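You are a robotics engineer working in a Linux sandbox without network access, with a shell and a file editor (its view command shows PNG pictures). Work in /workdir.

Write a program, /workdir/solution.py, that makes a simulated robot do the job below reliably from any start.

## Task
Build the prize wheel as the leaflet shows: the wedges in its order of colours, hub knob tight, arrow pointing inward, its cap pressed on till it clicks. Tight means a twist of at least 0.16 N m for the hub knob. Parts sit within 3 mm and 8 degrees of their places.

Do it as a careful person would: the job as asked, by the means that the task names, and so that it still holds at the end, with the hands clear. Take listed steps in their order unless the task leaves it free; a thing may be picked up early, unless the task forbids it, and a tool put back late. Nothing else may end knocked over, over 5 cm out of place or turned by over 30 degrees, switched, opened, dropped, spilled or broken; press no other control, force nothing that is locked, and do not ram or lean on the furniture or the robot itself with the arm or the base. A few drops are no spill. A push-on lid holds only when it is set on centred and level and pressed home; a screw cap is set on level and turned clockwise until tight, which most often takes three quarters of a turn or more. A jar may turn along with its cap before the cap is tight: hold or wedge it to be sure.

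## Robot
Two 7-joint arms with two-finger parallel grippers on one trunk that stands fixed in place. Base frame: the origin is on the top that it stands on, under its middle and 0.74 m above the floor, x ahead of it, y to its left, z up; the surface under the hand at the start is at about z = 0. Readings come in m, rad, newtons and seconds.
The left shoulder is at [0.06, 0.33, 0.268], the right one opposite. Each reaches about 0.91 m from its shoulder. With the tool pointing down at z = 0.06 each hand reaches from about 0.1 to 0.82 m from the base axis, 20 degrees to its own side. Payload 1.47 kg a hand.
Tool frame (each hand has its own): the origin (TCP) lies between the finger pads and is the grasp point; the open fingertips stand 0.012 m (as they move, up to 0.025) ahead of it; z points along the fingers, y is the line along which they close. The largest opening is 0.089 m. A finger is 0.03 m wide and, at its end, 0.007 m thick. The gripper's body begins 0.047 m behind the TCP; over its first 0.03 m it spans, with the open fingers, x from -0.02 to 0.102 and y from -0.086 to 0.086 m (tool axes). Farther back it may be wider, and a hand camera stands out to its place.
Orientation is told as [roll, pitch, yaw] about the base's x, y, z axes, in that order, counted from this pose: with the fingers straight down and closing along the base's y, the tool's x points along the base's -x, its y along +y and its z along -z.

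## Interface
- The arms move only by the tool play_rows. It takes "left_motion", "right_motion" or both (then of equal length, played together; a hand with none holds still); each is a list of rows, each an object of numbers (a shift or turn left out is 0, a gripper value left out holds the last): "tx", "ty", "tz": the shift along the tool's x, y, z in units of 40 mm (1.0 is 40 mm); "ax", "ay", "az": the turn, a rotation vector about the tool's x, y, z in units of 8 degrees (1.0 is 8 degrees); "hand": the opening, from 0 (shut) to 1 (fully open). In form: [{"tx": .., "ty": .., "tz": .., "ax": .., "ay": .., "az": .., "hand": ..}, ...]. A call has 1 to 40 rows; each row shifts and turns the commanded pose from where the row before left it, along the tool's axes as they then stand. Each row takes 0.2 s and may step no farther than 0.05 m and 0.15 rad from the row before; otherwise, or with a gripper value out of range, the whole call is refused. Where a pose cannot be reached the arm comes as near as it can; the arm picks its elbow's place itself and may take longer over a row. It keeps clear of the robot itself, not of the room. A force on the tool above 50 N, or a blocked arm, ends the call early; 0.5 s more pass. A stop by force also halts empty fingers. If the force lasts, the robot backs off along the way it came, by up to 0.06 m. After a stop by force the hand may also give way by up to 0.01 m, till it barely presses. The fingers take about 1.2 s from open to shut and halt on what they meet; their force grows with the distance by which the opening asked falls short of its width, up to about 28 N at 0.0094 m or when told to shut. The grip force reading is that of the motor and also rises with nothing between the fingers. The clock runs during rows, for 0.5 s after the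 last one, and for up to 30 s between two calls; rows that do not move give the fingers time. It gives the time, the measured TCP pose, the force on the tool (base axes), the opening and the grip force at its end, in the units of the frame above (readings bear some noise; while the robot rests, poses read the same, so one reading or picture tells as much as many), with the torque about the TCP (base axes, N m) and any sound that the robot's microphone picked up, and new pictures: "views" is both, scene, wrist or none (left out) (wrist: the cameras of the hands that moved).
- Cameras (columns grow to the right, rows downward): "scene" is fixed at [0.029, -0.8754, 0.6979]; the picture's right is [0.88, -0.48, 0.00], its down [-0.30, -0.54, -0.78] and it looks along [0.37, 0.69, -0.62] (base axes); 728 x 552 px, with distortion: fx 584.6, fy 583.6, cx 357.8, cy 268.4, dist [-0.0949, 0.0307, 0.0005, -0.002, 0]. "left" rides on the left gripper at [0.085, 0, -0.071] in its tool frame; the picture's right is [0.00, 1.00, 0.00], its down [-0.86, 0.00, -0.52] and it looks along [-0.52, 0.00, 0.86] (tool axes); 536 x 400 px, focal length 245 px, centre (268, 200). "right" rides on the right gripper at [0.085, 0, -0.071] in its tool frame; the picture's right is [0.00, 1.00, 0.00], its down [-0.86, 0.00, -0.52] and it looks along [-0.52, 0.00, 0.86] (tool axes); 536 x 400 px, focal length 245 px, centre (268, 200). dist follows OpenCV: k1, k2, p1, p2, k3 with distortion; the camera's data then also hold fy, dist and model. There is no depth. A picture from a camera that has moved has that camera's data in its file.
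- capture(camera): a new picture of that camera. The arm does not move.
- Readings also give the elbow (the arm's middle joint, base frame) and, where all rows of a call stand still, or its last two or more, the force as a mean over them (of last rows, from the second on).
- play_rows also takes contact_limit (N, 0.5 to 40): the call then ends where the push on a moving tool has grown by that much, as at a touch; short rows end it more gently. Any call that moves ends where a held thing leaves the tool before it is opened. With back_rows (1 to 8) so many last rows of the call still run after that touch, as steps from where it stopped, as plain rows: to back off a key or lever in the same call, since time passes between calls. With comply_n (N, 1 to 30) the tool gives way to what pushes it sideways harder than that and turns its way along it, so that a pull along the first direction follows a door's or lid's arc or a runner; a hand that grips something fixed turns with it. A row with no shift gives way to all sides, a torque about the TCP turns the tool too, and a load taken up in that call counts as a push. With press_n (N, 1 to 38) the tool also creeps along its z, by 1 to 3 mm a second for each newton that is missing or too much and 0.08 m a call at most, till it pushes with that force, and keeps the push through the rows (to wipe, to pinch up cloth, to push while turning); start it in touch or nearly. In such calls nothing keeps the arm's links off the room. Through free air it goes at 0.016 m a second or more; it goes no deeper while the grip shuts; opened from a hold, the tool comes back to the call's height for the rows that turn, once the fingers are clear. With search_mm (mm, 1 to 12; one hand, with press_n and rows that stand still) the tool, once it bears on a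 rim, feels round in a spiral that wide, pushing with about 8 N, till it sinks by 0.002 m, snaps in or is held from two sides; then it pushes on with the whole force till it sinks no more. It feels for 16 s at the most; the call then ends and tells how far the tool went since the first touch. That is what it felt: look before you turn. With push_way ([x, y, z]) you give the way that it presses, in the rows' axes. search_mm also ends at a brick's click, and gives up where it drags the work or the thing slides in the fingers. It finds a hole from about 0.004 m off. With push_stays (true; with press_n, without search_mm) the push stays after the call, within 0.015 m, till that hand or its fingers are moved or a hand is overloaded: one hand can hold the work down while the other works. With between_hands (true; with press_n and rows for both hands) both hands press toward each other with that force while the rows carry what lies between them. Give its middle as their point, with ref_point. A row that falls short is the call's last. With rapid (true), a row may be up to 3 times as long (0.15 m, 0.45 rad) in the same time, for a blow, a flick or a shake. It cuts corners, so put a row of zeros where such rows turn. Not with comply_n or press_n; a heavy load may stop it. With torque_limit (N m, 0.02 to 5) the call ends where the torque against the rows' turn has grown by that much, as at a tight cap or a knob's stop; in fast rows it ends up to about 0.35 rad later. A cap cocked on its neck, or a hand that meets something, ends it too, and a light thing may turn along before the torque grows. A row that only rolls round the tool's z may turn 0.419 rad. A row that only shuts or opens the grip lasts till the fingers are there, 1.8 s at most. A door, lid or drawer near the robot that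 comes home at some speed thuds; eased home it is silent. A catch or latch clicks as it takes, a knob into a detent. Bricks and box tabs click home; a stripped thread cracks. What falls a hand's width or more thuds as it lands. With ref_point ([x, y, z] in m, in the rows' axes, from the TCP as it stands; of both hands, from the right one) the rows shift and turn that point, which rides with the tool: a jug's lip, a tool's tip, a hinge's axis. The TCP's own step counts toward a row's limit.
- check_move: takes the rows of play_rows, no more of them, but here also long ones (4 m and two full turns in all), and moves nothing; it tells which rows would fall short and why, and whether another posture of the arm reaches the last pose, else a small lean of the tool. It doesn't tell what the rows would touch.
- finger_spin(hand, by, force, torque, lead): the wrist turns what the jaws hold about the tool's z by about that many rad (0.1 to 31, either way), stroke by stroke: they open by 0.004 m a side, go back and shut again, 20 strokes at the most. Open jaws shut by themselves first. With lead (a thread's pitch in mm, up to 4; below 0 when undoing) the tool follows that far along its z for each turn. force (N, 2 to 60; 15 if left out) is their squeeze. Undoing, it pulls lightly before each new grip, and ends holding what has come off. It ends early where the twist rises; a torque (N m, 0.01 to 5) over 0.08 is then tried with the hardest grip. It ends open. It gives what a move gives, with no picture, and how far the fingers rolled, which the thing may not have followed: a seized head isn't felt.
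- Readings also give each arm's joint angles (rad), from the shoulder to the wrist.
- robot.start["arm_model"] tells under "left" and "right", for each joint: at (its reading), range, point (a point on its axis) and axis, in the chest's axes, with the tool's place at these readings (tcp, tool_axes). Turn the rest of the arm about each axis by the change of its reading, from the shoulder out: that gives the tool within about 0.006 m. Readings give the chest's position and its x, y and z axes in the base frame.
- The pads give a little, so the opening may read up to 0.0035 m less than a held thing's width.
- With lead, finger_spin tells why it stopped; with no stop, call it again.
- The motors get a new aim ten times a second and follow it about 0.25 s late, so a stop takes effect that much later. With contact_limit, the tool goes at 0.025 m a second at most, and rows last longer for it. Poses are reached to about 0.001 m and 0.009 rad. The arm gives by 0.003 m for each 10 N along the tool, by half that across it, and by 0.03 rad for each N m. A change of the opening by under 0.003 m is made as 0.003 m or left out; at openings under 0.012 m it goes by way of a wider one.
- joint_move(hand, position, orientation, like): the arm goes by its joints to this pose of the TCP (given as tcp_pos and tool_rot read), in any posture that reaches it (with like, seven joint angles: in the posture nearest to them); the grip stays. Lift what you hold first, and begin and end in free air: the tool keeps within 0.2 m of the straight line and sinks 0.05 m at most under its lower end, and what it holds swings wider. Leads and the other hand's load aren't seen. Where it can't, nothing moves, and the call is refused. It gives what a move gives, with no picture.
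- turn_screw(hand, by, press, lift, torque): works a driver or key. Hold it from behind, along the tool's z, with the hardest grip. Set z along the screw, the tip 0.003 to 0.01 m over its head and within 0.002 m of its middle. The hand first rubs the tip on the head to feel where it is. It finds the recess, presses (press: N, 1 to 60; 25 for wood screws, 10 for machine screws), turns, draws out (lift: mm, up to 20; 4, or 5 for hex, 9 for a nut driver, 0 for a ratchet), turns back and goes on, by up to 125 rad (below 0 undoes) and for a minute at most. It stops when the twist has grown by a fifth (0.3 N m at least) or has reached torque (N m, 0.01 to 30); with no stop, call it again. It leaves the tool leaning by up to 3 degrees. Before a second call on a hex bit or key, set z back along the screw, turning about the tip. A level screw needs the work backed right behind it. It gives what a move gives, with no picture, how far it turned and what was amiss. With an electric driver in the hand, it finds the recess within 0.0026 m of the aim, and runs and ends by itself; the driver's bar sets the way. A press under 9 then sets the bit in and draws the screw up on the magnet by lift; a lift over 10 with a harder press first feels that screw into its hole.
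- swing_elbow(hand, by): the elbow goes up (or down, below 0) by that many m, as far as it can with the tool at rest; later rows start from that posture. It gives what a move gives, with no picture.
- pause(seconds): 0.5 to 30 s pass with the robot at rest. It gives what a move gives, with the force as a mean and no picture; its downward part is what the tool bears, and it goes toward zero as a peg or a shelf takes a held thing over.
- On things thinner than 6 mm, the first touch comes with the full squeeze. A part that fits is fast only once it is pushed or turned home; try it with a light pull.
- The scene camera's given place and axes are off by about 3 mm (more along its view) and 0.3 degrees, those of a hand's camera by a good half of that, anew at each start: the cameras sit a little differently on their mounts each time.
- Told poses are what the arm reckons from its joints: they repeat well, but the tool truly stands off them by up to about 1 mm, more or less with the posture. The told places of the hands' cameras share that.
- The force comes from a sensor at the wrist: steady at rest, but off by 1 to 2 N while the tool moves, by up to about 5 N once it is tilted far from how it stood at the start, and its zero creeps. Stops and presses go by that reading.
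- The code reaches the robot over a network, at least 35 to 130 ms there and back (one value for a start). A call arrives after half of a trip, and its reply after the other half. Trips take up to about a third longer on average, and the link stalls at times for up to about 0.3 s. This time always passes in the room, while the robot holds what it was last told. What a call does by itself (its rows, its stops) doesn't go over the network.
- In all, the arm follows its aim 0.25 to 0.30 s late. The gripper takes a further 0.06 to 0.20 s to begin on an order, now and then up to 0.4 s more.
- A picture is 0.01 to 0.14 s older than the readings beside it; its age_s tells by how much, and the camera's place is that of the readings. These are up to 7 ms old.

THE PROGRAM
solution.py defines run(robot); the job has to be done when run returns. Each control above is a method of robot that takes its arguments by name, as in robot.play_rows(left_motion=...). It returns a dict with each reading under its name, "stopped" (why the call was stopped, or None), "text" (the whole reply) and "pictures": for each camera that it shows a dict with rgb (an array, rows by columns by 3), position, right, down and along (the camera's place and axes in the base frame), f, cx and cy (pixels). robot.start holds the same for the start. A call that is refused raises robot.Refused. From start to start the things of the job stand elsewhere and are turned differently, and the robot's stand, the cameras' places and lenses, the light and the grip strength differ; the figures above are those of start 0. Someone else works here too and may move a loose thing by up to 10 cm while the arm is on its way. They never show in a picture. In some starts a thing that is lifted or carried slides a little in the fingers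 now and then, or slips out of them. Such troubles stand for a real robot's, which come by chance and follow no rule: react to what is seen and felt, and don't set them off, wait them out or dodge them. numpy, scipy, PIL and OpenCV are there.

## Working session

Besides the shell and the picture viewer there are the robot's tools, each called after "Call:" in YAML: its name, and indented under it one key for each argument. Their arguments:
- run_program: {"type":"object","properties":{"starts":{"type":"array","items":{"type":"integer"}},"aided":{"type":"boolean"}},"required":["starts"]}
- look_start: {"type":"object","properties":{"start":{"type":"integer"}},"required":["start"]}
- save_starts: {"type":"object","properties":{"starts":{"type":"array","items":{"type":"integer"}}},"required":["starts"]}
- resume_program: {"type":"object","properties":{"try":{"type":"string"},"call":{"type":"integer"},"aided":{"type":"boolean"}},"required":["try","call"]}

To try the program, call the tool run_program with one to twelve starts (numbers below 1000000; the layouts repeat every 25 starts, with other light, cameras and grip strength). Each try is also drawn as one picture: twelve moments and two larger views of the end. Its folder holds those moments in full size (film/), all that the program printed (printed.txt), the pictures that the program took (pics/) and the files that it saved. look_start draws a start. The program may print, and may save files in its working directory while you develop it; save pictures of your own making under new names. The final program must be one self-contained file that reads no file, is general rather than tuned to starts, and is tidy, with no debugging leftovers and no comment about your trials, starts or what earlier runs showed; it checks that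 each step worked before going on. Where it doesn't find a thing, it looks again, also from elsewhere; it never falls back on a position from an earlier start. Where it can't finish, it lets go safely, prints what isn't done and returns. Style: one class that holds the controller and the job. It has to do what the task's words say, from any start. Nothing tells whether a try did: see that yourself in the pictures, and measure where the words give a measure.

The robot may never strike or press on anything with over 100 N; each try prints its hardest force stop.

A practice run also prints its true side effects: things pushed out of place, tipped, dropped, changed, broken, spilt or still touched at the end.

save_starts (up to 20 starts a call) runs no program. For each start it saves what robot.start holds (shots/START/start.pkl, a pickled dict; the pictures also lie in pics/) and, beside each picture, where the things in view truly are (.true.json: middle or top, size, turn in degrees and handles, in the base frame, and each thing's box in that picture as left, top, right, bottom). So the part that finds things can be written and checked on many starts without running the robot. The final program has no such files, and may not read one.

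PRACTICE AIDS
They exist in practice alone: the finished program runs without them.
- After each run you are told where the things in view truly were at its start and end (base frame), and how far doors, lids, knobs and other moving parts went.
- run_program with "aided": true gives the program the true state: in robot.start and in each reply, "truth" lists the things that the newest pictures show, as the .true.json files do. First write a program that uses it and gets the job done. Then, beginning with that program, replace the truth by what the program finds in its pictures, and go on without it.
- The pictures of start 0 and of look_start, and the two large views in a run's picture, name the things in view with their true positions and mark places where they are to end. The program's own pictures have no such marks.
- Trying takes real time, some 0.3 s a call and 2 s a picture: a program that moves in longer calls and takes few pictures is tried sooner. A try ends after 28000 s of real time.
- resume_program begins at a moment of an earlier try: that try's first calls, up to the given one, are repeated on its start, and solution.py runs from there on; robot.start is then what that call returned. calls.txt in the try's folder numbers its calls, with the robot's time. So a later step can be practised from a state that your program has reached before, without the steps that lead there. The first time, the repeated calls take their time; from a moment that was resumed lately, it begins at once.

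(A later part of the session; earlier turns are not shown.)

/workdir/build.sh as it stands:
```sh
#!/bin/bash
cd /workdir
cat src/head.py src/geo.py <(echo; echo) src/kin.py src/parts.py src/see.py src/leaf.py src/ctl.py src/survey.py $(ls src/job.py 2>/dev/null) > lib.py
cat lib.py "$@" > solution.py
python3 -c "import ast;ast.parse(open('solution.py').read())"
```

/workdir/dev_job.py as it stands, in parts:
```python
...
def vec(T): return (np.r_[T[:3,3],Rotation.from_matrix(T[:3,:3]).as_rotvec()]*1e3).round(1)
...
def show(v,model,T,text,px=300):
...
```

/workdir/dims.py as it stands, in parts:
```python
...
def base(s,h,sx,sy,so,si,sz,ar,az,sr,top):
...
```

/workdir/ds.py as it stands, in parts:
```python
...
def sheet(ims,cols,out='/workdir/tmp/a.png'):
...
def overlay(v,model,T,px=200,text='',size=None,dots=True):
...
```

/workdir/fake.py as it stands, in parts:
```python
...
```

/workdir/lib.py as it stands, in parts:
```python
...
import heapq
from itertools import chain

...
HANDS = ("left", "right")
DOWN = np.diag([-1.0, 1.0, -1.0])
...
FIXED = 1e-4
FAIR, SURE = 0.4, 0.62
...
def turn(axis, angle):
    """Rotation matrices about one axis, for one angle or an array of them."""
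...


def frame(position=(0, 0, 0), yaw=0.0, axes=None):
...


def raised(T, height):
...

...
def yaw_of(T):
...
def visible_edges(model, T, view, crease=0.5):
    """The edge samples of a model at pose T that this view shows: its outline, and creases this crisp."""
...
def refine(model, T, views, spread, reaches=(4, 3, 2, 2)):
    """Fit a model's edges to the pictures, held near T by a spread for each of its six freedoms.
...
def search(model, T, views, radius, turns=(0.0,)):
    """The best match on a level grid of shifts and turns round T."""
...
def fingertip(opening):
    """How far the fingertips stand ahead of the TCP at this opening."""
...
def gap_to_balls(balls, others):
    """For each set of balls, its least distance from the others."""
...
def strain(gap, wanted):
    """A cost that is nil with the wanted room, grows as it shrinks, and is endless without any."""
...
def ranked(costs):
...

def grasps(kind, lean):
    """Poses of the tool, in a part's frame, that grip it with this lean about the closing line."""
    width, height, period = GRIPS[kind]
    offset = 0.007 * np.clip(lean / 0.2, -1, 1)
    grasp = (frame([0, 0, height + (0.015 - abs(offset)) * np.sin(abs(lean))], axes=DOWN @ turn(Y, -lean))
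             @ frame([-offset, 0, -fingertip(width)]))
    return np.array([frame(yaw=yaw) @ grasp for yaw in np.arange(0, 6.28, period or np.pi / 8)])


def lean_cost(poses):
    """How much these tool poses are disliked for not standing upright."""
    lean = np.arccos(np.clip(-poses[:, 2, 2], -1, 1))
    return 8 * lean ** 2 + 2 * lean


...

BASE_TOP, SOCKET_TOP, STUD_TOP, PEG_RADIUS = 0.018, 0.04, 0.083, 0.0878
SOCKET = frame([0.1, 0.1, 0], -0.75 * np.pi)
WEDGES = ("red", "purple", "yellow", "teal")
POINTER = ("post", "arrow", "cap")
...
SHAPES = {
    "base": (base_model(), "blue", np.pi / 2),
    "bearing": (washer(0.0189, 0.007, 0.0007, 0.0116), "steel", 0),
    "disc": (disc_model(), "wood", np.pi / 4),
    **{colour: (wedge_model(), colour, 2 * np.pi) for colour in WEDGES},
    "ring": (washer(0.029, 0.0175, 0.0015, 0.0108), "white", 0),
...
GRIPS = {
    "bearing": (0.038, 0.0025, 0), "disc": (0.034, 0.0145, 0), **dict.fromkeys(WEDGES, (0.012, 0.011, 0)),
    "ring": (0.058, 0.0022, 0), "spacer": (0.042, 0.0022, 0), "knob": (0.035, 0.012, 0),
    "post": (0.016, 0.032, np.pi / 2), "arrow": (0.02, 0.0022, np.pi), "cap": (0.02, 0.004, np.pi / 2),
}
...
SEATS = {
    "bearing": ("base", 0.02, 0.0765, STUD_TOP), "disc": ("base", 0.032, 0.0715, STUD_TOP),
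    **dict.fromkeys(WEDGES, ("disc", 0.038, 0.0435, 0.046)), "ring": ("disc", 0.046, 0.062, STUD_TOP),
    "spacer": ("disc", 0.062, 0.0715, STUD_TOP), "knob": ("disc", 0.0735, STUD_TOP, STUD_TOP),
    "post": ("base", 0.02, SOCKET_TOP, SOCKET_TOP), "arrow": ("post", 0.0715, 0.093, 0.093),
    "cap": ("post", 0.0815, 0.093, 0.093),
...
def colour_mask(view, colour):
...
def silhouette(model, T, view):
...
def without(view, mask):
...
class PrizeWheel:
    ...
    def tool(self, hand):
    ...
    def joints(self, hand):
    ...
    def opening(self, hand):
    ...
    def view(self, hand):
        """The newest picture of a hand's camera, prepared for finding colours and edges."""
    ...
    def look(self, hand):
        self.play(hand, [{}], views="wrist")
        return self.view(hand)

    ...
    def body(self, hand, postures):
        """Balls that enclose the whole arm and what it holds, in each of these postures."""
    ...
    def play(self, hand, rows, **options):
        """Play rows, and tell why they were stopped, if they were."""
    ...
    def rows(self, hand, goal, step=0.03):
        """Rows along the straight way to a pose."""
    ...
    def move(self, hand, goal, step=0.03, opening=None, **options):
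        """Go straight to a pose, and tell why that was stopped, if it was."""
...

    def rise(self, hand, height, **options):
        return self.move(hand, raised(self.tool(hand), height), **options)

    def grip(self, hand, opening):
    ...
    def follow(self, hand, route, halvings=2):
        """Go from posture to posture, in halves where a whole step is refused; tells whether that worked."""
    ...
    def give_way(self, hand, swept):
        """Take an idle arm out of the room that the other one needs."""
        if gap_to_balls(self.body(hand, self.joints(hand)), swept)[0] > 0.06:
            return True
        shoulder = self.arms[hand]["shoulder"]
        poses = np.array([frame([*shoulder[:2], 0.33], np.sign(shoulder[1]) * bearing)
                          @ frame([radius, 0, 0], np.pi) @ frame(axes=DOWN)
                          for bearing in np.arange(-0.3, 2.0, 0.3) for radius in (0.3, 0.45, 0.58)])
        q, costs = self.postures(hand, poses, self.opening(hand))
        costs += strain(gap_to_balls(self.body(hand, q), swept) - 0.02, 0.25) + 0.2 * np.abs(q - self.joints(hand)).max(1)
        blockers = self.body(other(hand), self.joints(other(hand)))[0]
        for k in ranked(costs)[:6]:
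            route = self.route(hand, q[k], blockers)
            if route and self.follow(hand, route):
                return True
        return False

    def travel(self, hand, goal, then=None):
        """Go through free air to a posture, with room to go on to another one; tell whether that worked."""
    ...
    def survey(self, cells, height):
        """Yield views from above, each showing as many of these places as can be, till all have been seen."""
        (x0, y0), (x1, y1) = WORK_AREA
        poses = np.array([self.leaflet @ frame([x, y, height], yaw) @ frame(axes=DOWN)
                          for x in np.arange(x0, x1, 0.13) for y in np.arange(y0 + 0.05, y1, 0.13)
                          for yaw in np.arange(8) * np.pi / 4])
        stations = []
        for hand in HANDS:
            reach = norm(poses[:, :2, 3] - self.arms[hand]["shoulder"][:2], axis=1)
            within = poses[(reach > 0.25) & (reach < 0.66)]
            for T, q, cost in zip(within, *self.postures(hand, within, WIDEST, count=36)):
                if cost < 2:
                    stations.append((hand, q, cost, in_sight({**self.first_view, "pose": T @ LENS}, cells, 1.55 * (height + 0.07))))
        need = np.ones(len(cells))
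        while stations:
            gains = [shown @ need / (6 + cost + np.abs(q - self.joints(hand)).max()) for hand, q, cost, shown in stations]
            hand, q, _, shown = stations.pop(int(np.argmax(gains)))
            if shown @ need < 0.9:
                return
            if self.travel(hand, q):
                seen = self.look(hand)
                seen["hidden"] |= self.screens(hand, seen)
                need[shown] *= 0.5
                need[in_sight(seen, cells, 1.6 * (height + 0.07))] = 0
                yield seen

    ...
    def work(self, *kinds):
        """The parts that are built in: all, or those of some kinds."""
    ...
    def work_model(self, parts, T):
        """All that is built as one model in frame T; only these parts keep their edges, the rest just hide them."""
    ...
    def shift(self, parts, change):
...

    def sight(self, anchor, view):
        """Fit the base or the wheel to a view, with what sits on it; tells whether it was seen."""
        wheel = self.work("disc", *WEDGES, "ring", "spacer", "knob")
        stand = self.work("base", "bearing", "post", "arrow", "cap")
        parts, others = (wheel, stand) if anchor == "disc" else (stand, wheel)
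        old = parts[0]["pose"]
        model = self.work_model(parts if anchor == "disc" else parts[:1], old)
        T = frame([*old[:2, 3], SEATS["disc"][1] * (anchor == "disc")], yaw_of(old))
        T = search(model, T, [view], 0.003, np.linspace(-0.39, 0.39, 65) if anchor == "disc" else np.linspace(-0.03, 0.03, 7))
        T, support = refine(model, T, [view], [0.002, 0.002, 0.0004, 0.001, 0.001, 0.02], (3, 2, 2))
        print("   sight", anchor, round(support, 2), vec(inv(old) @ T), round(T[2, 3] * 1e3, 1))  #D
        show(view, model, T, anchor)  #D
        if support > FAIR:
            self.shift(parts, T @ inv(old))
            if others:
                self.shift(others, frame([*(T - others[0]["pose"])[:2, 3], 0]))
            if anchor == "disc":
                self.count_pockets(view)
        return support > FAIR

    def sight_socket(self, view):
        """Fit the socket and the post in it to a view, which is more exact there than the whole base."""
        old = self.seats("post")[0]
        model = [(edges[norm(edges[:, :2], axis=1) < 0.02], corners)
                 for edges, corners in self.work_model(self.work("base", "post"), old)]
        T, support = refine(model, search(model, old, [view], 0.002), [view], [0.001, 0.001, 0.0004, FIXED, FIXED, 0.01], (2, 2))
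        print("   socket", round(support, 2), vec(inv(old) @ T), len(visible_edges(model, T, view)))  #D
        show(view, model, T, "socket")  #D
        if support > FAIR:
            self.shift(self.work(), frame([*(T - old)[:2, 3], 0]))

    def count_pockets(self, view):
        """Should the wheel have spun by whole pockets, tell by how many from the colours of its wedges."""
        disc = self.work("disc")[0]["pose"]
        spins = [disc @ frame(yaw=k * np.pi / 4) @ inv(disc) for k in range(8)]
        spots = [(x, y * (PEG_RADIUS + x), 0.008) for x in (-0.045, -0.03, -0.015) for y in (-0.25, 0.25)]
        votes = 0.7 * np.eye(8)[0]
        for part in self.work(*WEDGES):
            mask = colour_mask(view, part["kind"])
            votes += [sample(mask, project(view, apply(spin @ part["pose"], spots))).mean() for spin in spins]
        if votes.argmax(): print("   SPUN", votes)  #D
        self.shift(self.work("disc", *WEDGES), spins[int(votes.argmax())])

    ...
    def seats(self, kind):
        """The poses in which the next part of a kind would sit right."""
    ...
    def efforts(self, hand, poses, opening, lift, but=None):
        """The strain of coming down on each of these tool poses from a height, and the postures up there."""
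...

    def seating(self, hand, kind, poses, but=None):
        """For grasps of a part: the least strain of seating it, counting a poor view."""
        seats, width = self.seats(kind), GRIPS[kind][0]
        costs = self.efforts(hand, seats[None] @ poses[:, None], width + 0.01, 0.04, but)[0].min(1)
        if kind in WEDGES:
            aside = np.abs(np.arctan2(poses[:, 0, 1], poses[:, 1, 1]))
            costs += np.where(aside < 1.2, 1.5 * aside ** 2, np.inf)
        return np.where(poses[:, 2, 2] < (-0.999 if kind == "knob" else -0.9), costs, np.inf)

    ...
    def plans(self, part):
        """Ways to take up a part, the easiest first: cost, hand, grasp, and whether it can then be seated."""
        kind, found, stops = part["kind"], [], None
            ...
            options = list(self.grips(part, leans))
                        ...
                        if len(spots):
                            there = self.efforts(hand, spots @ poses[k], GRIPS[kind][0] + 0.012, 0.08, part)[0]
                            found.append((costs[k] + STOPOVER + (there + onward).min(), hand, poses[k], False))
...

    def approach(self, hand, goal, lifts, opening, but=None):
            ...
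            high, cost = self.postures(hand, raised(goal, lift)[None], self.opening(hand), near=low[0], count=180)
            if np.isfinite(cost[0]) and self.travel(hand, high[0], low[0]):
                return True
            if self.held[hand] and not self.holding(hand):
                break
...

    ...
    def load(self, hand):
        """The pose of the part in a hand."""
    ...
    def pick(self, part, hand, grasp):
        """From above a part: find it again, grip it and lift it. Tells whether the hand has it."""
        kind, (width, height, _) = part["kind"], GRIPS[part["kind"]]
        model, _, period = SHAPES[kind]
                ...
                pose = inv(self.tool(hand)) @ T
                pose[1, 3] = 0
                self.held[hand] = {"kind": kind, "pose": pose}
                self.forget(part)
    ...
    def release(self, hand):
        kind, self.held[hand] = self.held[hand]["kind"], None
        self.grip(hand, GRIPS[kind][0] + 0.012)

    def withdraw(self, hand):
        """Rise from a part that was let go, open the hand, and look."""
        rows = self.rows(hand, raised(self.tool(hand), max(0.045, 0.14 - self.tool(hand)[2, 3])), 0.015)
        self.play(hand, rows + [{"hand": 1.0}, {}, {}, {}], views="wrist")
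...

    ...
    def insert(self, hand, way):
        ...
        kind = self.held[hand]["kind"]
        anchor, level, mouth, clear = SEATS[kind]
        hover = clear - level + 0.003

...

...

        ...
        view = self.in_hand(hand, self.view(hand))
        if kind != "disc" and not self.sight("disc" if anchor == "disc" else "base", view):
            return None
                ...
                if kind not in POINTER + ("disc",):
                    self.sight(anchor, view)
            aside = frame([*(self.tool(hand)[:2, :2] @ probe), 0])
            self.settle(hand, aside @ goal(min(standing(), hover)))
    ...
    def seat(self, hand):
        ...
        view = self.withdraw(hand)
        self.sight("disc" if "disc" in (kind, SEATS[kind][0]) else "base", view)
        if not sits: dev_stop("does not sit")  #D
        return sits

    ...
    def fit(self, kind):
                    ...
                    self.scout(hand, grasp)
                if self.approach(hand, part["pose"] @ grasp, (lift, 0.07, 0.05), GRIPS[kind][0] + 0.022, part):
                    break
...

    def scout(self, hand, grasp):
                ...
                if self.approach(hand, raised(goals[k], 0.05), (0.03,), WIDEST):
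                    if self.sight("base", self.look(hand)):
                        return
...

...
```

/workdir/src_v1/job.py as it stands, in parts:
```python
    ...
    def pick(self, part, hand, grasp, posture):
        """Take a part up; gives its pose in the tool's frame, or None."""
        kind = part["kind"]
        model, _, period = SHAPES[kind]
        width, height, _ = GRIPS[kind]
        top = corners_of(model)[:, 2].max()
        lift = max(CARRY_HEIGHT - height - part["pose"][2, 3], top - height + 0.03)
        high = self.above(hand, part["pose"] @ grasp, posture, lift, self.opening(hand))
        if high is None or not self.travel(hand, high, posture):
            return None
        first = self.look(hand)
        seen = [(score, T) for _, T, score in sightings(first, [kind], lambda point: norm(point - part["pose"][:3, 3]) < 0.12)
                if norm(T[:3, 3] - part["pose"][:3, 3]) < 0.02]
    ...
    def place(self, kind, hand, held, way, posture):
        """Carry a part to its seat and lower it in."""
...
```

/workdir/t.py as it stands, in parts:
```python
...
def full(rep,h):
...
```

```bash
cd /workdir && python - <<'E'
def sub(p,*pairs):
    s=open(p).read()
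    for a,b in pairs:
        if isinstance(a,tuple): a=s[s.index(a[0]):s.index(a[1],s.index(a[0]))]
        assert s.count(a)==1,(p,s.count(a),a)
        s=s.replace(a,b)
    open(p,'w').write(s)
import inspect
open('ed.py','w').write('''def sub(p,*pairs):
    p='/workdir/src/'+p+'.py';s=open(p).read()
    for a,b in pairs:
        if isinstance(a,tuple): a=s[s.index(a[0]):s.index(a[1],s.index(a[0]))]
        assert s.count(a)==1,(p,s.count(a),a)
        s=s.replace(a,b)
    open(p,'w').write(s)
''')
from ed import sub
sub('parts',(('def grasps','def lean_cost'),'''def grasps(kind, lean, endwise=False):
    """Poses of the tool, in a part's frame, that grip it with this lean; the arrow may be taken by its ends."""
    width, height, period = GRIPS[kind]
    width, origin = (ARROW_LENGTH, frame([0.02, 0, 0], np.pi / 2)) if endwise else (width, np.eye(4))
    offset = 0.007 * np.clip(lean / 0.2, -1, 1)
    grasp = (frame([0, 0, height + (0.015 - abs(offset)) * np.sin(abs(lean))], axes=DOWN @ turn(Y, -lean))
             @ frame([-offset, 0, -fingertip(width)]))
    return np.array([origin @ frame(yaw=yaw) @ grasp for yaw in np.arange(0, 6.28, period or np.pi / 8)])


def span(kind, grasp):
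    """A part's width between the fingers in a grasp."""
    return ARROW_LENGTH if kind == "arrow" and abs(grasp[0, 1]) > 0.7 else GRIPS[kind][0]


'''),
('BASE_TOP, SOCKET_TOP, STUD_TOP, PEG_RADIUS = 0.018, 0.04, 0.083, 0.0878','BASE_TOP, SOCKET_TOP, STUD_TOP, PEG_RADIUS, ARROW_LENGTH = 0.018, 0.04, 0.083, 0.0878, 0.06'))
sub('head',('from itertools import chain','from itertools import chain, product'))
sub('ctl',('swept)[0] > 0.06:','swept)[0] > 0.1:'),
(('        costs += strain(gap_to_balls(self.body(hand, q), swept)','        blockers ='),'''        gaps, way = gap_to_balls(self.body(hand, q), swept), np.abs(q - self.joints(hand)).max(1)
        costs += strain(gaps - 0.02, 0.25) + 60 * np.maximum(0.11 - gaps, 0) + 0.2 * way
'''),
('''            if route and self.follow(hand, route):
                return True
        return False

    def travel''','''            if way[k] < 0.05 or (route and self.follow(hand, route)):
                return True
        return gap_to_balls(self.body(hand, self.joints(hand)), swept)[0] > 0.06

    def travel'''),
('''    def rise(self''','''    def reaches(self, hand, goal):
        """Whether the robot itself holds the straight way to a pose to be in reach."""
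        text = self.robot.check_move(**{hand + "_motion": self.rows(hand, goal)})["text"]
        if "fall short" in text: print("   SHORT", text[:200])  #D
        return "fall short" not in text

    def rise(self'''))
sub('job',
(('    def sight(self','        T, support = refine(model, T, [view], [0.002, 0.002, 0.0004, 0.001'),'''    def sight(self, view):
        """Fit the wheel to a view, or the base while it has none, and move the rest along; tells whether it was seen."""
        wheel = self.work("disc", *WEDGES, "ring", "spacer", "knob")
        stand = self.work("base", "bearing", *POINTER)
        old = (wheel or stand)[0]["pose"]
        model = self.work_model(wheel or stand[:1], old)
        T = frame([*old[:2, 3], SEATS["disc"][1] if wheel else 0], yaw_of(old))
        T = search(model, T, [view], 0.003, np.linspace(-0.39, 0.39, 65) if wheel else np.linspace(-0.03, 0.03, 7))
'''),
(('        print("   sight", anchor','    def sight_socket'),'''        print("   sight", "disc" if wheel else "base", round(support, 2), vec(inv(old) @ T), round(T[2, 3] * 1e3, 1))  #D
        show(view, model, T, "disc" if wheel else "base")  #D
        if support > FAIR:
            self.shift(wheel or stand, T @ inv(old))
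            if wheel:
                self.shift(stand, frame([*(T - stand[0]["pose"])[:2, 3], 0]))
                self.count_pockets(view)
        return support > FAIR

'''),
('search(model, old, [view], 0.002)','search(model, old, [view], 0.005)'),
(('        for hand in HANDS:\n            for lean in leans','    def seating'),'''        kind = part["kind"]
        for hand, lean, endwise in product(HANDS, leans, {False, kind == "arrow"}):
            poses = grasps(kind, lean, endwise)
            costs, q = self.efforts(hand, part["pose"] @ poses, span(kind, poses[0]) + 0.022, 0.05, part)
            usable = ranked(costs)
            if len(usable):
                costs += lean_cost(poses) + 0.1 * np.abs(q - self.joints(hand)).max(1) + endwise
                yield hand, poses[usable], costs[usable], q[usable]

'''),
('''        seats, width = self.seats(kind), GRIPS[kind][0]
''','''        seats, width = self.seats(kind), GRIPS[kind][0]
        if span(kind, poses[0]) != width:
            return np.full(len(poses), np.inf)
'''),
('spots @ poses[k], GRIPS[kind][0] + 0.012','spots @ poses[k], span(kind, poses[k]) + 0.012'),
('''self.travel(hand, high[0], low[0]):
                return True
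''','''self.travel(hand, high[0], low[0]):
                return self.reaches(hand, goal)
'''),
('kind, (width, height, _) = part["kind"], GRIPS[part["kind"]]','kind, width, height = part["kind"], span(part["kind"], grasp), GRIPS[part["kind"]][1]'),
('pose[1, 3] = 0\n','pose[1, 3] = inv(grasp)[1, 3]\n'),
('''        kind, self.held[hand] = self.held[hand]["kind"], None
        self.grip(hand, GRIPS[kind][0] + 0.012)
''','''        self.held[hand] = None
        self.grip(hand, self.opening(hand) + 0.012)
'''),
(('        rows = self.rows(hand, raised(self.tool(hand), max(0.045','        return self.view(hand)'),'''        goal = raised(self.tool(hand), max(0.045, 0.14 - self.tool(hand)[2, 3]))
        for _ in range(3):
            if not self.play(hand, self.rows(hand, goal, 0.015) + [{"hand": 1.0}, {}, {}, {}], views="wrist"):
                break
'''),
('not self.sight("disc" if anchor == "disc" else "base", view)','not self.sight(view)'),
('                    self.sight(anchor, view)\n','                    self.sight(view)\n'),
('        anchor, level, mouth, clear = SEATS[kind]\n        hover','        _, level, mouth, clear = SEATS[kind]\n        hover'),
('''        self.sight("disc" if "disc" in (kind, SEATS[kind][0]) else "base", view)
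''','''        if kind not in POINTER:
            self.sight(view)
        self.shows(self.parts[-1], view)
'''),
('self.sight("base", self.look(hand))','self.sight(self.look(hand))'),
('(lift, 0.07, 0.05), GRIPS[kind][0] + 0.022, part)','(lift, 0.07, 0.05), span(kind, grasp) + 0.022, part)'),
('''    def count_pockets''','''    def shows(self, part, view):
        """Whether a view shows a part that was built in at its place."""
        model, colour = self.work_model([part], part["pose"]), SHAPES[part["kind"]][1]
        T, support = refine(model, search(model, part["pose"], [view], 0.002), [view], [0.001] * 3 + [FIXED, FIXED, 0.01], (2, 2))
        shape = silhouette(SHAPES[part["kind"]][0], T, view)
        tinted = cv2.countNonZero(shape & colour_mask(view, colour)) / max(cv2.countNonZero(shape), 1)
        print("   shows", part["kind"], round(support, 2), round(tinted, 2), vec(inv(part["pose"]) @ T), len(visible_edges(model, T, view)))  #D
        show(view, model, T, "shows")  #D
        return support > FAIR

    def count_pockets'''))
E
./build.sh dev_job.py; cat t13.py
cat > t20.py <<'E'
from rl import *
import lib,io,contextlib,re
np.set_printoptions(precision=2,suppress=True,linewidth=200)
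lib.vec=lambda T:vec(T).round(1);lib.show=lambda *a:0
rng=np.random.default_rng(0)
for run in sys.argv[1:]:
    w,L,V=load(run);d=glob.glob('runs/'+run+'*')[0]
    S={int(s.split('self')[-1][:-4]):s for s in glob.glob(d+'/self*.pkl')}
    for i in [i for i in V if isinstance(i,int) and L[i-1][0] in('joint_move','check_move') and V[i]['opening']<.03]:
        s=S[max([k for k in S if k<i],default=min(S))];k=pickle.load(open(s,'rb'));n=sum(p['built'] for p in k['parts'])
        if n<14 or abs(V[i]['tool'][2,3]-.15)>.05: continue
        kind=POINTER[n-14];v=V[i];w.parts=k['parts'];w.state=L[i][2]
        if norm((v['tool']-w.seats('post')[0])[:2,3])>.06: continue
        best=max([(refine(SHAPES[kind][0],v['tool']@inv(g),[v],[.001]*3+[.003]*3,(3,2))[::-1]) for l in(0,-.2,.2,-.4,.35) for g in grasps(kind,l) if (v['tool']@inv(g))[2,2]>.99],key=lambda x:x[0])
        v=without(v,silhouette(SHAPES[kind][0],best[1],v));out=[]
        for t in range(4):
            w.parts=pickle.load(open(s,'rb'))['parts'];b=w.work('base')[0]['pose']
            if t: w.shift(w.work('base',*POINTER),b@frame(yaw=rng.uniform(-.015,.015))@inv(b));w.shift(w.work(),frame([*rng.uniform(-.002,.002,2),0]))
            f=io.StringIO()
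            with contextlib.redirect_stdout(f): w.sight(v);w.sight_socket(v)
            out.append(w.seats('post')[0][:2,3]*1e3)
            if not t: txt=' '.join(x[:42] for x in f.getvalue().split('\n'))
        print(run,i,kind,txt,out[0].round(1),np.abs(out-out[0]).max().round(1))
E
python t20.py 020_start57 020_start33 020_start26 020_start55 020_start35 018_start27 018_start32| sed 's/  */ /g'
```

```text
# offline planning check on all layouts
import sys,lib,builtins
from fake import *
lib.LOG=[];lib.vec=lambda T:0;lib.show=lambda *a:0
from ds import tpose
D=pickle.load(open('tmp/ds.pkl','rb'))
for i in map(int,sys.argv[1:]):
    r=Fake(i);w=PrizeWheel(r);w.leaflet,V,tr=D[i];t0=time.time();out=[]
    for k,T in tr:
        if k in SHAPES and not (k not in WEDGES and w.loose(k)): w.add(k,T)
    b=w.loose('base')[0];w.forget(b)
    sys.stdout=open('/dev/null','w');B=w.base_in(V);sys.stdout=sys.__stdout__
    if B is None: B=b['pose']@frame(yaw=np.pi/2);out.append('NOBASE')
    w.add('base',B,built=True)
    for kind in ['bearing','disc',*WEDGES*2,'ring','spacer','knob','post','arrow','cap']:
        txt=kind[:4]
        for rep in range(3):
            if not w.loose(kind): txt+='?';break
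            part=w.loose(kind)[0];lift=max(CARRY_HEIGHT-part['pose'][2,3],.05);P=w.plans(part)
            for n,(cost,hand,grasp,direct) in enumerate(P[:8]):
                if w.approach(hand,part['pose']@grasp,(lift,.07,.05),GRIPS[kind][0]+.022,part): break
            else: txt+=f' UNREACH{len(P)}';w.forget(part);break
            txt+=f" {hand[0]}{cost:.1f}"+(f"/{np.arcsin(grasp[2,0]):.1f}" if abs(grasp[2,0])>.01 else '')+('' if direct else 'R')+'!'*n
            w.forget(part);w.held[hand]={'kind':kind,'pose':inv(grasp)};r.s[hand+'_gripper_width']=GRIPS[kind][0];r.s['stopped']=None;w.state=r.s
            if direct: k=w.carry(hand,w.seats(kind),0,max(CARRY_HEIGHT,SEATS[kind][3]+.02))
            else:
                S,c=w.stopovers(kind);k=w.carry(hand,S,c,CARRY_HEIGHT)
                if k is not None: w.add(kind,S[k])
            w.held[hand]=None;r.s[hand+'_gripper_width']=WIDEST
            if k is None: txt+=' NOCARRY';break
            if direct: break
        w.add(kind,w.seats(kind)[0],built=True);out.append(txt)
    print(i,f'moves {r.n} {r.t:.0f}s cpu {time.time()-t0:.0f}',' | '.join(out),flush=True)Traceback (most recent call last):
  File "/workdir/t20.py", line 6, in <module>
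    for run in sys.argv[1:]:
               ^^^
NameError: name 'sys' is not defined. Did you forget to import 'sys'?
```

```bash
cd /workdir && sed -i 's/^import lib,io/import sys,lib,io/' t20.py && python t20.py 020_start57 020_start33 020_start26 020_start55 020_start35 018_start27 018_start32| sed 's/  */ /g'; grep -n "def \|class " fake.py
```

```text
020_start57 252 post sight disc 0.89 [ 0.7 -0.7 0.1 0.1 -0 socket 0.79 [ 0.6 -0.3 0.1 0. 0. [498.4 -34.1] 0.0
020_start57 273 arrow sight disc 0.92 [ 1.2 0.1 0.2 0.1 -0 socket 0.84 [ 0.1 1.9 -0. -0. 0. - [497.9 -34.4] 0.9
020_start57 394 arrow sight disc 0.93 [ 1. -0.1 0.2 0.1 -0 socket 0.85 [ 0.5 1.4 -0. 0. 0. - [498. -34.] 0.2
020_start57 509 arrow sight disc 0.92 [ 1. -0.2 0.2 0.1 -0 socket 0.74 [ 0. 1.5 -0.1 0. -0. - [498.3 -34.5] 0.7
020_start57 524 cap sight disc 0.84 [ 2.1 -1.1 -0.1 0. -0 socket 0.81 [-0.6 1.9 -0.1 -0. -0. [498.6 -34.3] 0.9
020_start33 246 post sight disc 0.84 [-0. -0.5 -0.1 -0.1 0 socket 0.79 [ 0.5 0.4 -0. -0. 0. [534.7 79.5] 0.1
020_start33 262 arrow sight disc 0.92 [ 1.7 -0.1 0. 0.2 0 socket 0.79 [ 0.9 0.7 -0.1 -0. -0. - [534.5 80.7] 0.0
020_start33 382 arrow sight disc 0.91 [ 1.8 -0.2 0. 0.2 0 socket 0.82 [ 0.9 0.5 -0.2 0. -0. - [534.8 80.8] 0.3
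020_start33 505 arrow sight disc 0.86 [ 0.9 -0.4 -0. 0.2 0 socket 0.83 [ 1.8 0.4 0. 0. -0. [533.6 80.7] 2.7
020_start33 525 cap sight disc 0.79 [ 1.8 -0.6 0.9 0.1 0 socket 0.32 [ 5.5 -4.6 -0. -0. 0. - [536.1 80.8] 0.9
020_start26 351 post sight disc 0.78 [-0.3 0.3 0.4 -0.9 0 socket 0.85 [-0. -0.9 -0.1 0. -0. [ 186.1 -277.2] 0.2
020_start26 374 arrow sight disc 0.89 [-4.7 -0.1 -0. -0.9 0 socket 0.81 [-0.8 -1.6 -0.2 0. 0. - [ 186.2 -276.1] 0.0
020_start26 394 cap sight disc 0.78 [-0.6 -0.1 -0.6 -0.9 1 socket 0.82 [ 0. -0.7 -0.1 -0. -0. - [ 186.6 -276.7] 0.3
020_start55 277 post sight disc 0.89 [-0.6 -0.2 -0.3 -0.2 0 socket 0.89 [ 1.1 -0.1 -0. -0. -0. [493.4 -35.3] 0.0
020_start55 297 arrow sight disc 0.76 [ 1.7 -1.3 -0.3 -0.2 0 socket 0.77 [-0.2 1.7 -0. -0. -0. - [494.7 -36.6] 0.7
020_start55 315 cap sight disc 0.85 [-0.1 0.3 0.4 -0.3 -0 socket 0.82 [ 0.9 -0. -0.1 -0. -0. [493.8 -34.7] 0.1
020_start35 268 post sight disc 0.83 [ 0.5 -0.4 -0.7 -0.2 0 socket 0.98 [ 0.7 -0.2 0. 0. 0. [518.3 -70.2] 0.0
020_start35 296 arrow sight disc 0.86 [-0. -1.1 -0.1 -0.1 -0 socket 0.83 [ 0.7 0.4 0. -0. -0. - [518.4 -70.8] 1.3
020_start35 313 cap sight disc 0.89 [ 0.2 -1.3 -0.5 0.2 -0 socket 0.64 [ 1.3 0.3 0. -0. 0. - [518. -70.1] 0.2
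018_start27 254 post sight disc 0.75 [ 0.2 0.1 -0.4 -0.5 0 socket 0.94 [ 0.6 0.9 0.1 0. 0. - [ 505.2 -138.6] 0.2
018_start27 291 arrow sight disc 0.89 [ 2.8 -1.3 -0.1 -0.2 0 socket 0.24 [-3.2 5. -0. -0. 0. [ 508.4 -138.2] 0.7
018_start27 310 cap sight disc 0.88 [ 1.3 -0.2 0. -0.2 0 socket 0.75 [ 0.4 1. -0. 0. 0. - [ 507.3 -138. ] 0.0
018_start32 269 post sight disc 0.8 [ 2.4 -0.3 0.2 0.6 -0. socket 0.94 [ 0.5 -0. 0.1 -0. 0. [500.5 -31.5] 0.1
018_start32 301 arrow sight disc 0.83 [-1.3 -0.7 0.4 -0. -0 socket 0.83 [ 0.5 -0.4 0.1 0. 0. [500. -32.] 0.2
018_start32 319 cap sight disc 0.82 [ 0. -3.8 0.5 -0. -0 socket 0.65 [ 1. -0.2 -0. -0. -0. [499.4 -31.7] 0.1
4:def start(i): return pickle.load(open(f'/workdir/shots/{i}/start.pkl','rb'))
5:class Fake:
7:    def __init__(s,i): s.start=start(i);s.s=dict(s.start);s.t=0;s.n=0
8:    def joint_move(s,hand,position,orientation,like):
14:    def play_rows(s,**k): return s.s
```

```bash
cd /workdir && python - <<'E'
s=open('t20.py').read()
s=s.replace("lib.show=lambda *a:0","IM=[];lib.show=lambda v,m,T,t:IM.append(overlay(v,m,T,300,f'{run} {i} {kind}',size=130)) if t=='socket' and not globals()['t'] and kind!='post' else 0")
s+="sheet(IM,4)\n";open('t20.py','w').write(s)
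E
python t20.py 020_start33 020_start35 018_start32 >/dev/null
```

```text
(no output)
```

View /workdir/tmp/a.png

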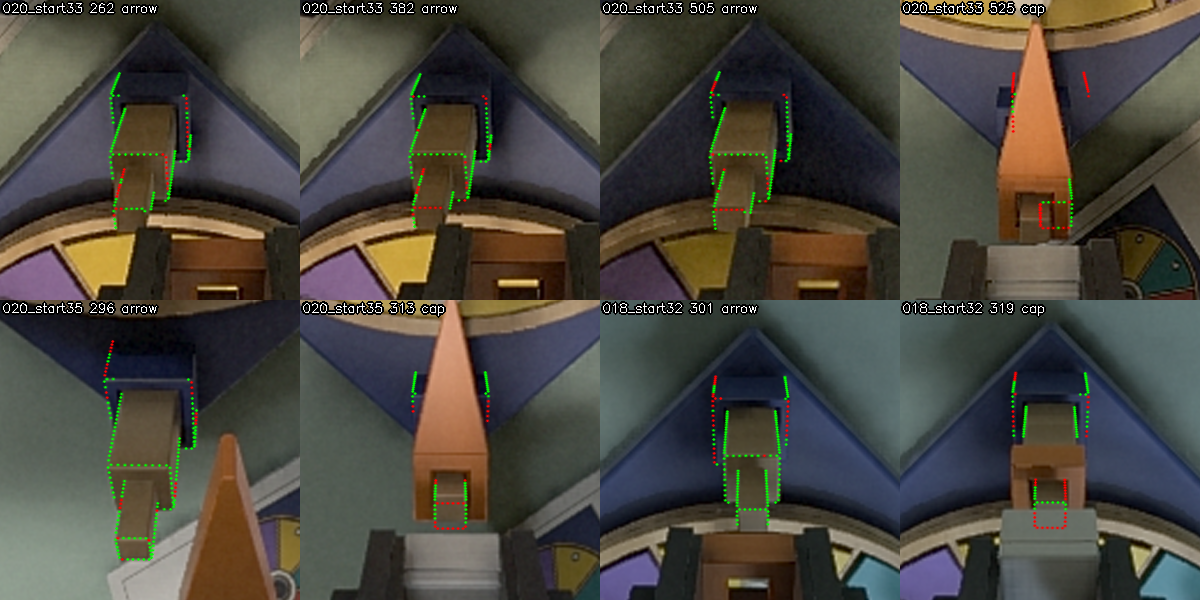

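```bash
cd /workdir && python - <<'E'
from ed import sub
sub('job',
('''        # The arrow hides the post unless the hand stands aside.
        self.move(hand, self.tool(hand) @ frame([0, 0.022 * (kind == "arrow"), 0]), views="wrist")
''','''        # What goes on the post hides it unless the hand stands aside.
        self.move(hand, self.tool(hand) @ frame(np.multiply([-0.01, 0.022, 0], anchor == "post")), views="wrist")
'''),
('        _, level, mouth, clear = SEATS[kind]\n        hover','        anchor, level, mouth, clear = SEATS[kind]\n        hover'),
('''        """Fit the socket and the post in it to a view, which is more exact there than the whole base."""''','''        """Fit the socket and what stands in it to a view, and move all that is built along."""'''),
('self.work_model(self.work("base", "post"), old)]','self.work_model(self.work("base", *POINTER), old)]'))
E
./build.sh dev_job.py; python t20.py 020_start57 020_start33 020_start26 020_start55 020_start35 018_start27 018_start32| sed 's/  */ /g' | grep cap
sed -i 's/    def play_rows(s,\*\*k): return s.s/    def play_rows(s,**k): return s.s\n    def check_move(s,**k): return {"text":""}/' fake.py
sed -i 's/GRIPS\[kind\]\[0\]+.022,part/span(kind,grasp)+.022,part/; s/=GRIPS\[kind\]\[0\];r.s/=span(kind,grasp);r.s/' t13.py
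(python t13.py 0 1 2 3 4 5 6 7 8 9 10 11 12 > tmp/p1.txt 2>&1 &  python t13.py 13 14 15 16 17 18 19 20 21 22 23 24 > tmp/p2.txt 2>&1; wait); python - <<'E'
import re
for l in open('/workdir/tmp/p1.txt').read().split('\n')+open('/workdir/tmp/p2.txt').read().split('\n'):
    if not l: continue
    P=l.split('|');print(P[0][:30],[p.strip() for p in P if re.search(r'[A-Z?!]',p) or any(float(x)>3 for x in re.findall(r'[lr](\d+\.\d)',p))])
E
```

```text
020_start57 524 cap sight disc 0.84 [ 2.1 -1.1 -0.1 0. -0 socket 0.79 [ 0.1 2. -0. -0. 0. [498. -33.8] 0.1
020_start33 525 cap sight disc 0.79 [ 1.8 -0.6 0.9 0.1 0 socket 0.89 [-0.3 0.9 0.1 0. -0. - [535.6 79.9] 0.1
020_start26 394 cap sight disc 0.78 [-0.6 -0.1 -0.6 -0.9 1 socket 0.76 [ 0. -1.2 -0. 0. -0. [ 186.3 -277. ] 0.1
020_start55 315 cap sight disc 0.85 [-0.1 0.3 0.4 -0.3 -0 socket 0.7 [ 0.8 0.1 -0.1 -0. -0. 5 [493.8 -34.8] 0.0
020_start35 313 cap sight disc 0.89 [ 0.2 -1.3 -0.5 0.2 -0 socket 0.8 [ 2.8 0.3 -0.1 -0. 0. -1 [516.9 -69.1] 0.2
018_start27 310 cap sight disc 0.88 [ 1.3 -0.2 0. -0.2 0 socket 0.75 [-1.1 0.8 -0. 0. 0. [ 508.5 -139. ] 1.3
018_start32 319 cap sight disc 0.82 [ 0. -3.8 0.5 -0. -0 socket 0.63 [ 1.3 -0.3 -0. 0. -0. - [499.3 -31.4] 0.2
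0 moves 47 109s cpu 8 bear r2. ['cap?']
1 moves 57 139s cpu 62 bear r2 ['purp r4.0/-0.4', 'yell l3.9/-0.2', 'teal l1.7!', 'knob r4.0/-0.2R r0.1', 'arro r5.6/-0.3']
2 moves 48 106s cpu 5 bear r4. ['2 moves 48 106s cpu 5 bear r4.6/-0.3', 'yell l4.1/-0.3', 'ring?']
3 moves 42 100s cpu 7 bear r2. ['purp l4.9/0.4', 'cap?']
4 moves 51 118s cpu 18 bear l2 ['red l6.9/-0.3', 'yell r5.8/-0.3R l1.1', 'knob l4.3/-0.3R l0.1', 'cap?']
5 moves 46 111s cpu 8 bear r2. ['red r3.9/-0.2', 'yell r3.5/-0.2', 'spac r4.9/-0.3', 'cap?']
6 moves 47 107s cpu 13 bear l2 ['red l3.4/0.4', 'yell l3.3/0.4', 'arro r4.4/-0.3', 'cap?']
7 moves 46 105s cpu 5 bear r2. ['yell l4.2/0.4', 'cap?']
8 moves 42 91s cpu 5 bear l4.0 ['8 moves 42 91s cpu 5 bear l4.0/-0.3', 'yell l3.2/-0.2', 'knob?']
9 moves 46 107s cpu 5 bear?  ['9 moves 46 107s cpu 5 bear?', 'yell l5.0/-0.3', 'yell r5.2/-0.3', 'spac?', 'cap r8.0/-0.3']
10 moves 49 120s cpu 8 bear l3 ['10 moves 49 120s cpu 8 bear l3.2/-0.2', 'teal r5.0/-0.3', 'cap?']
11 moves 50 116s cpu 7 bear r1 ['red r5.2/-0.3', 'purp l5.3/-0.3', 'arro l4.3/0.2', 'cap?']
12 moves 43 90s cpu 3 bear?  ['12 moves 43 90s cpu 3 bear?', 'ring r3.7/-0.4', 'arro?']
13 moves 52 113s cpu 16 bear l ['13 moves 52 113s cpu 16 bear l3.9/-0.3', 'red l3.1/-0.2', 'yell l6.1/-0.3', 'arro r9.3/-0.3R r0.5', 'cap?']
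14 moves 45 114s cpu 24 bear r ['yell r5.4/-0.2', 'teal l2.0/-0.2!!', 'spac r9.2/0.8R r0.2', 'cap?']
15 moves 47 114s cpu 6 bear l3 ['15 moves 47 114s cpu 6 bear l3.8/-0.2', 'cap?']
16 moves 47 100s cpu 8 bear r1 ['yell l4.5/-0.3', 'red?']
17 moves 46 117s cpu 12 bear l ['17 moves 46 117s cpu 12 bear l4.2/-0.2', 'yell l4.2/-0.3', 'teal l5.3/0.4', 'cap?']
18 moves 47 111s cpu 6 bear l4 ['18 moves 47 111s cpu 6 bear l4.0/-0.4', 'cap?']
19 moves 42 96s cpu 5 bear r4. ['19 moves 42 96s cpu 5 bear r4.9/-0.4', 'red?', 'red?', 'yell?', 'ring l3.2/-0.3']
20 moves 53 120s cpu 11 bear r ['yell l5.3/-0.3', 'yell r4.6/-0.2', 'cap?']
21 moves 48 123s cpu 11 bear r ['yell l5.3/-0.3']
22 moves 42 107s cpu 5 bear l1 ['ring l4.2/-0.4', 'cap?']
23 moves 41 94s cpu 4 bear r3. ['23 moves 41 94s cpu 4 bear r3.7/-0.3', 'yell?']
24 moves 48 124s cpu 8 bear l3 ['24 moves 48 124s cpu 8 bear l3.9/-0.4', 'ring r4.7/-0.3', 'cap?']
```

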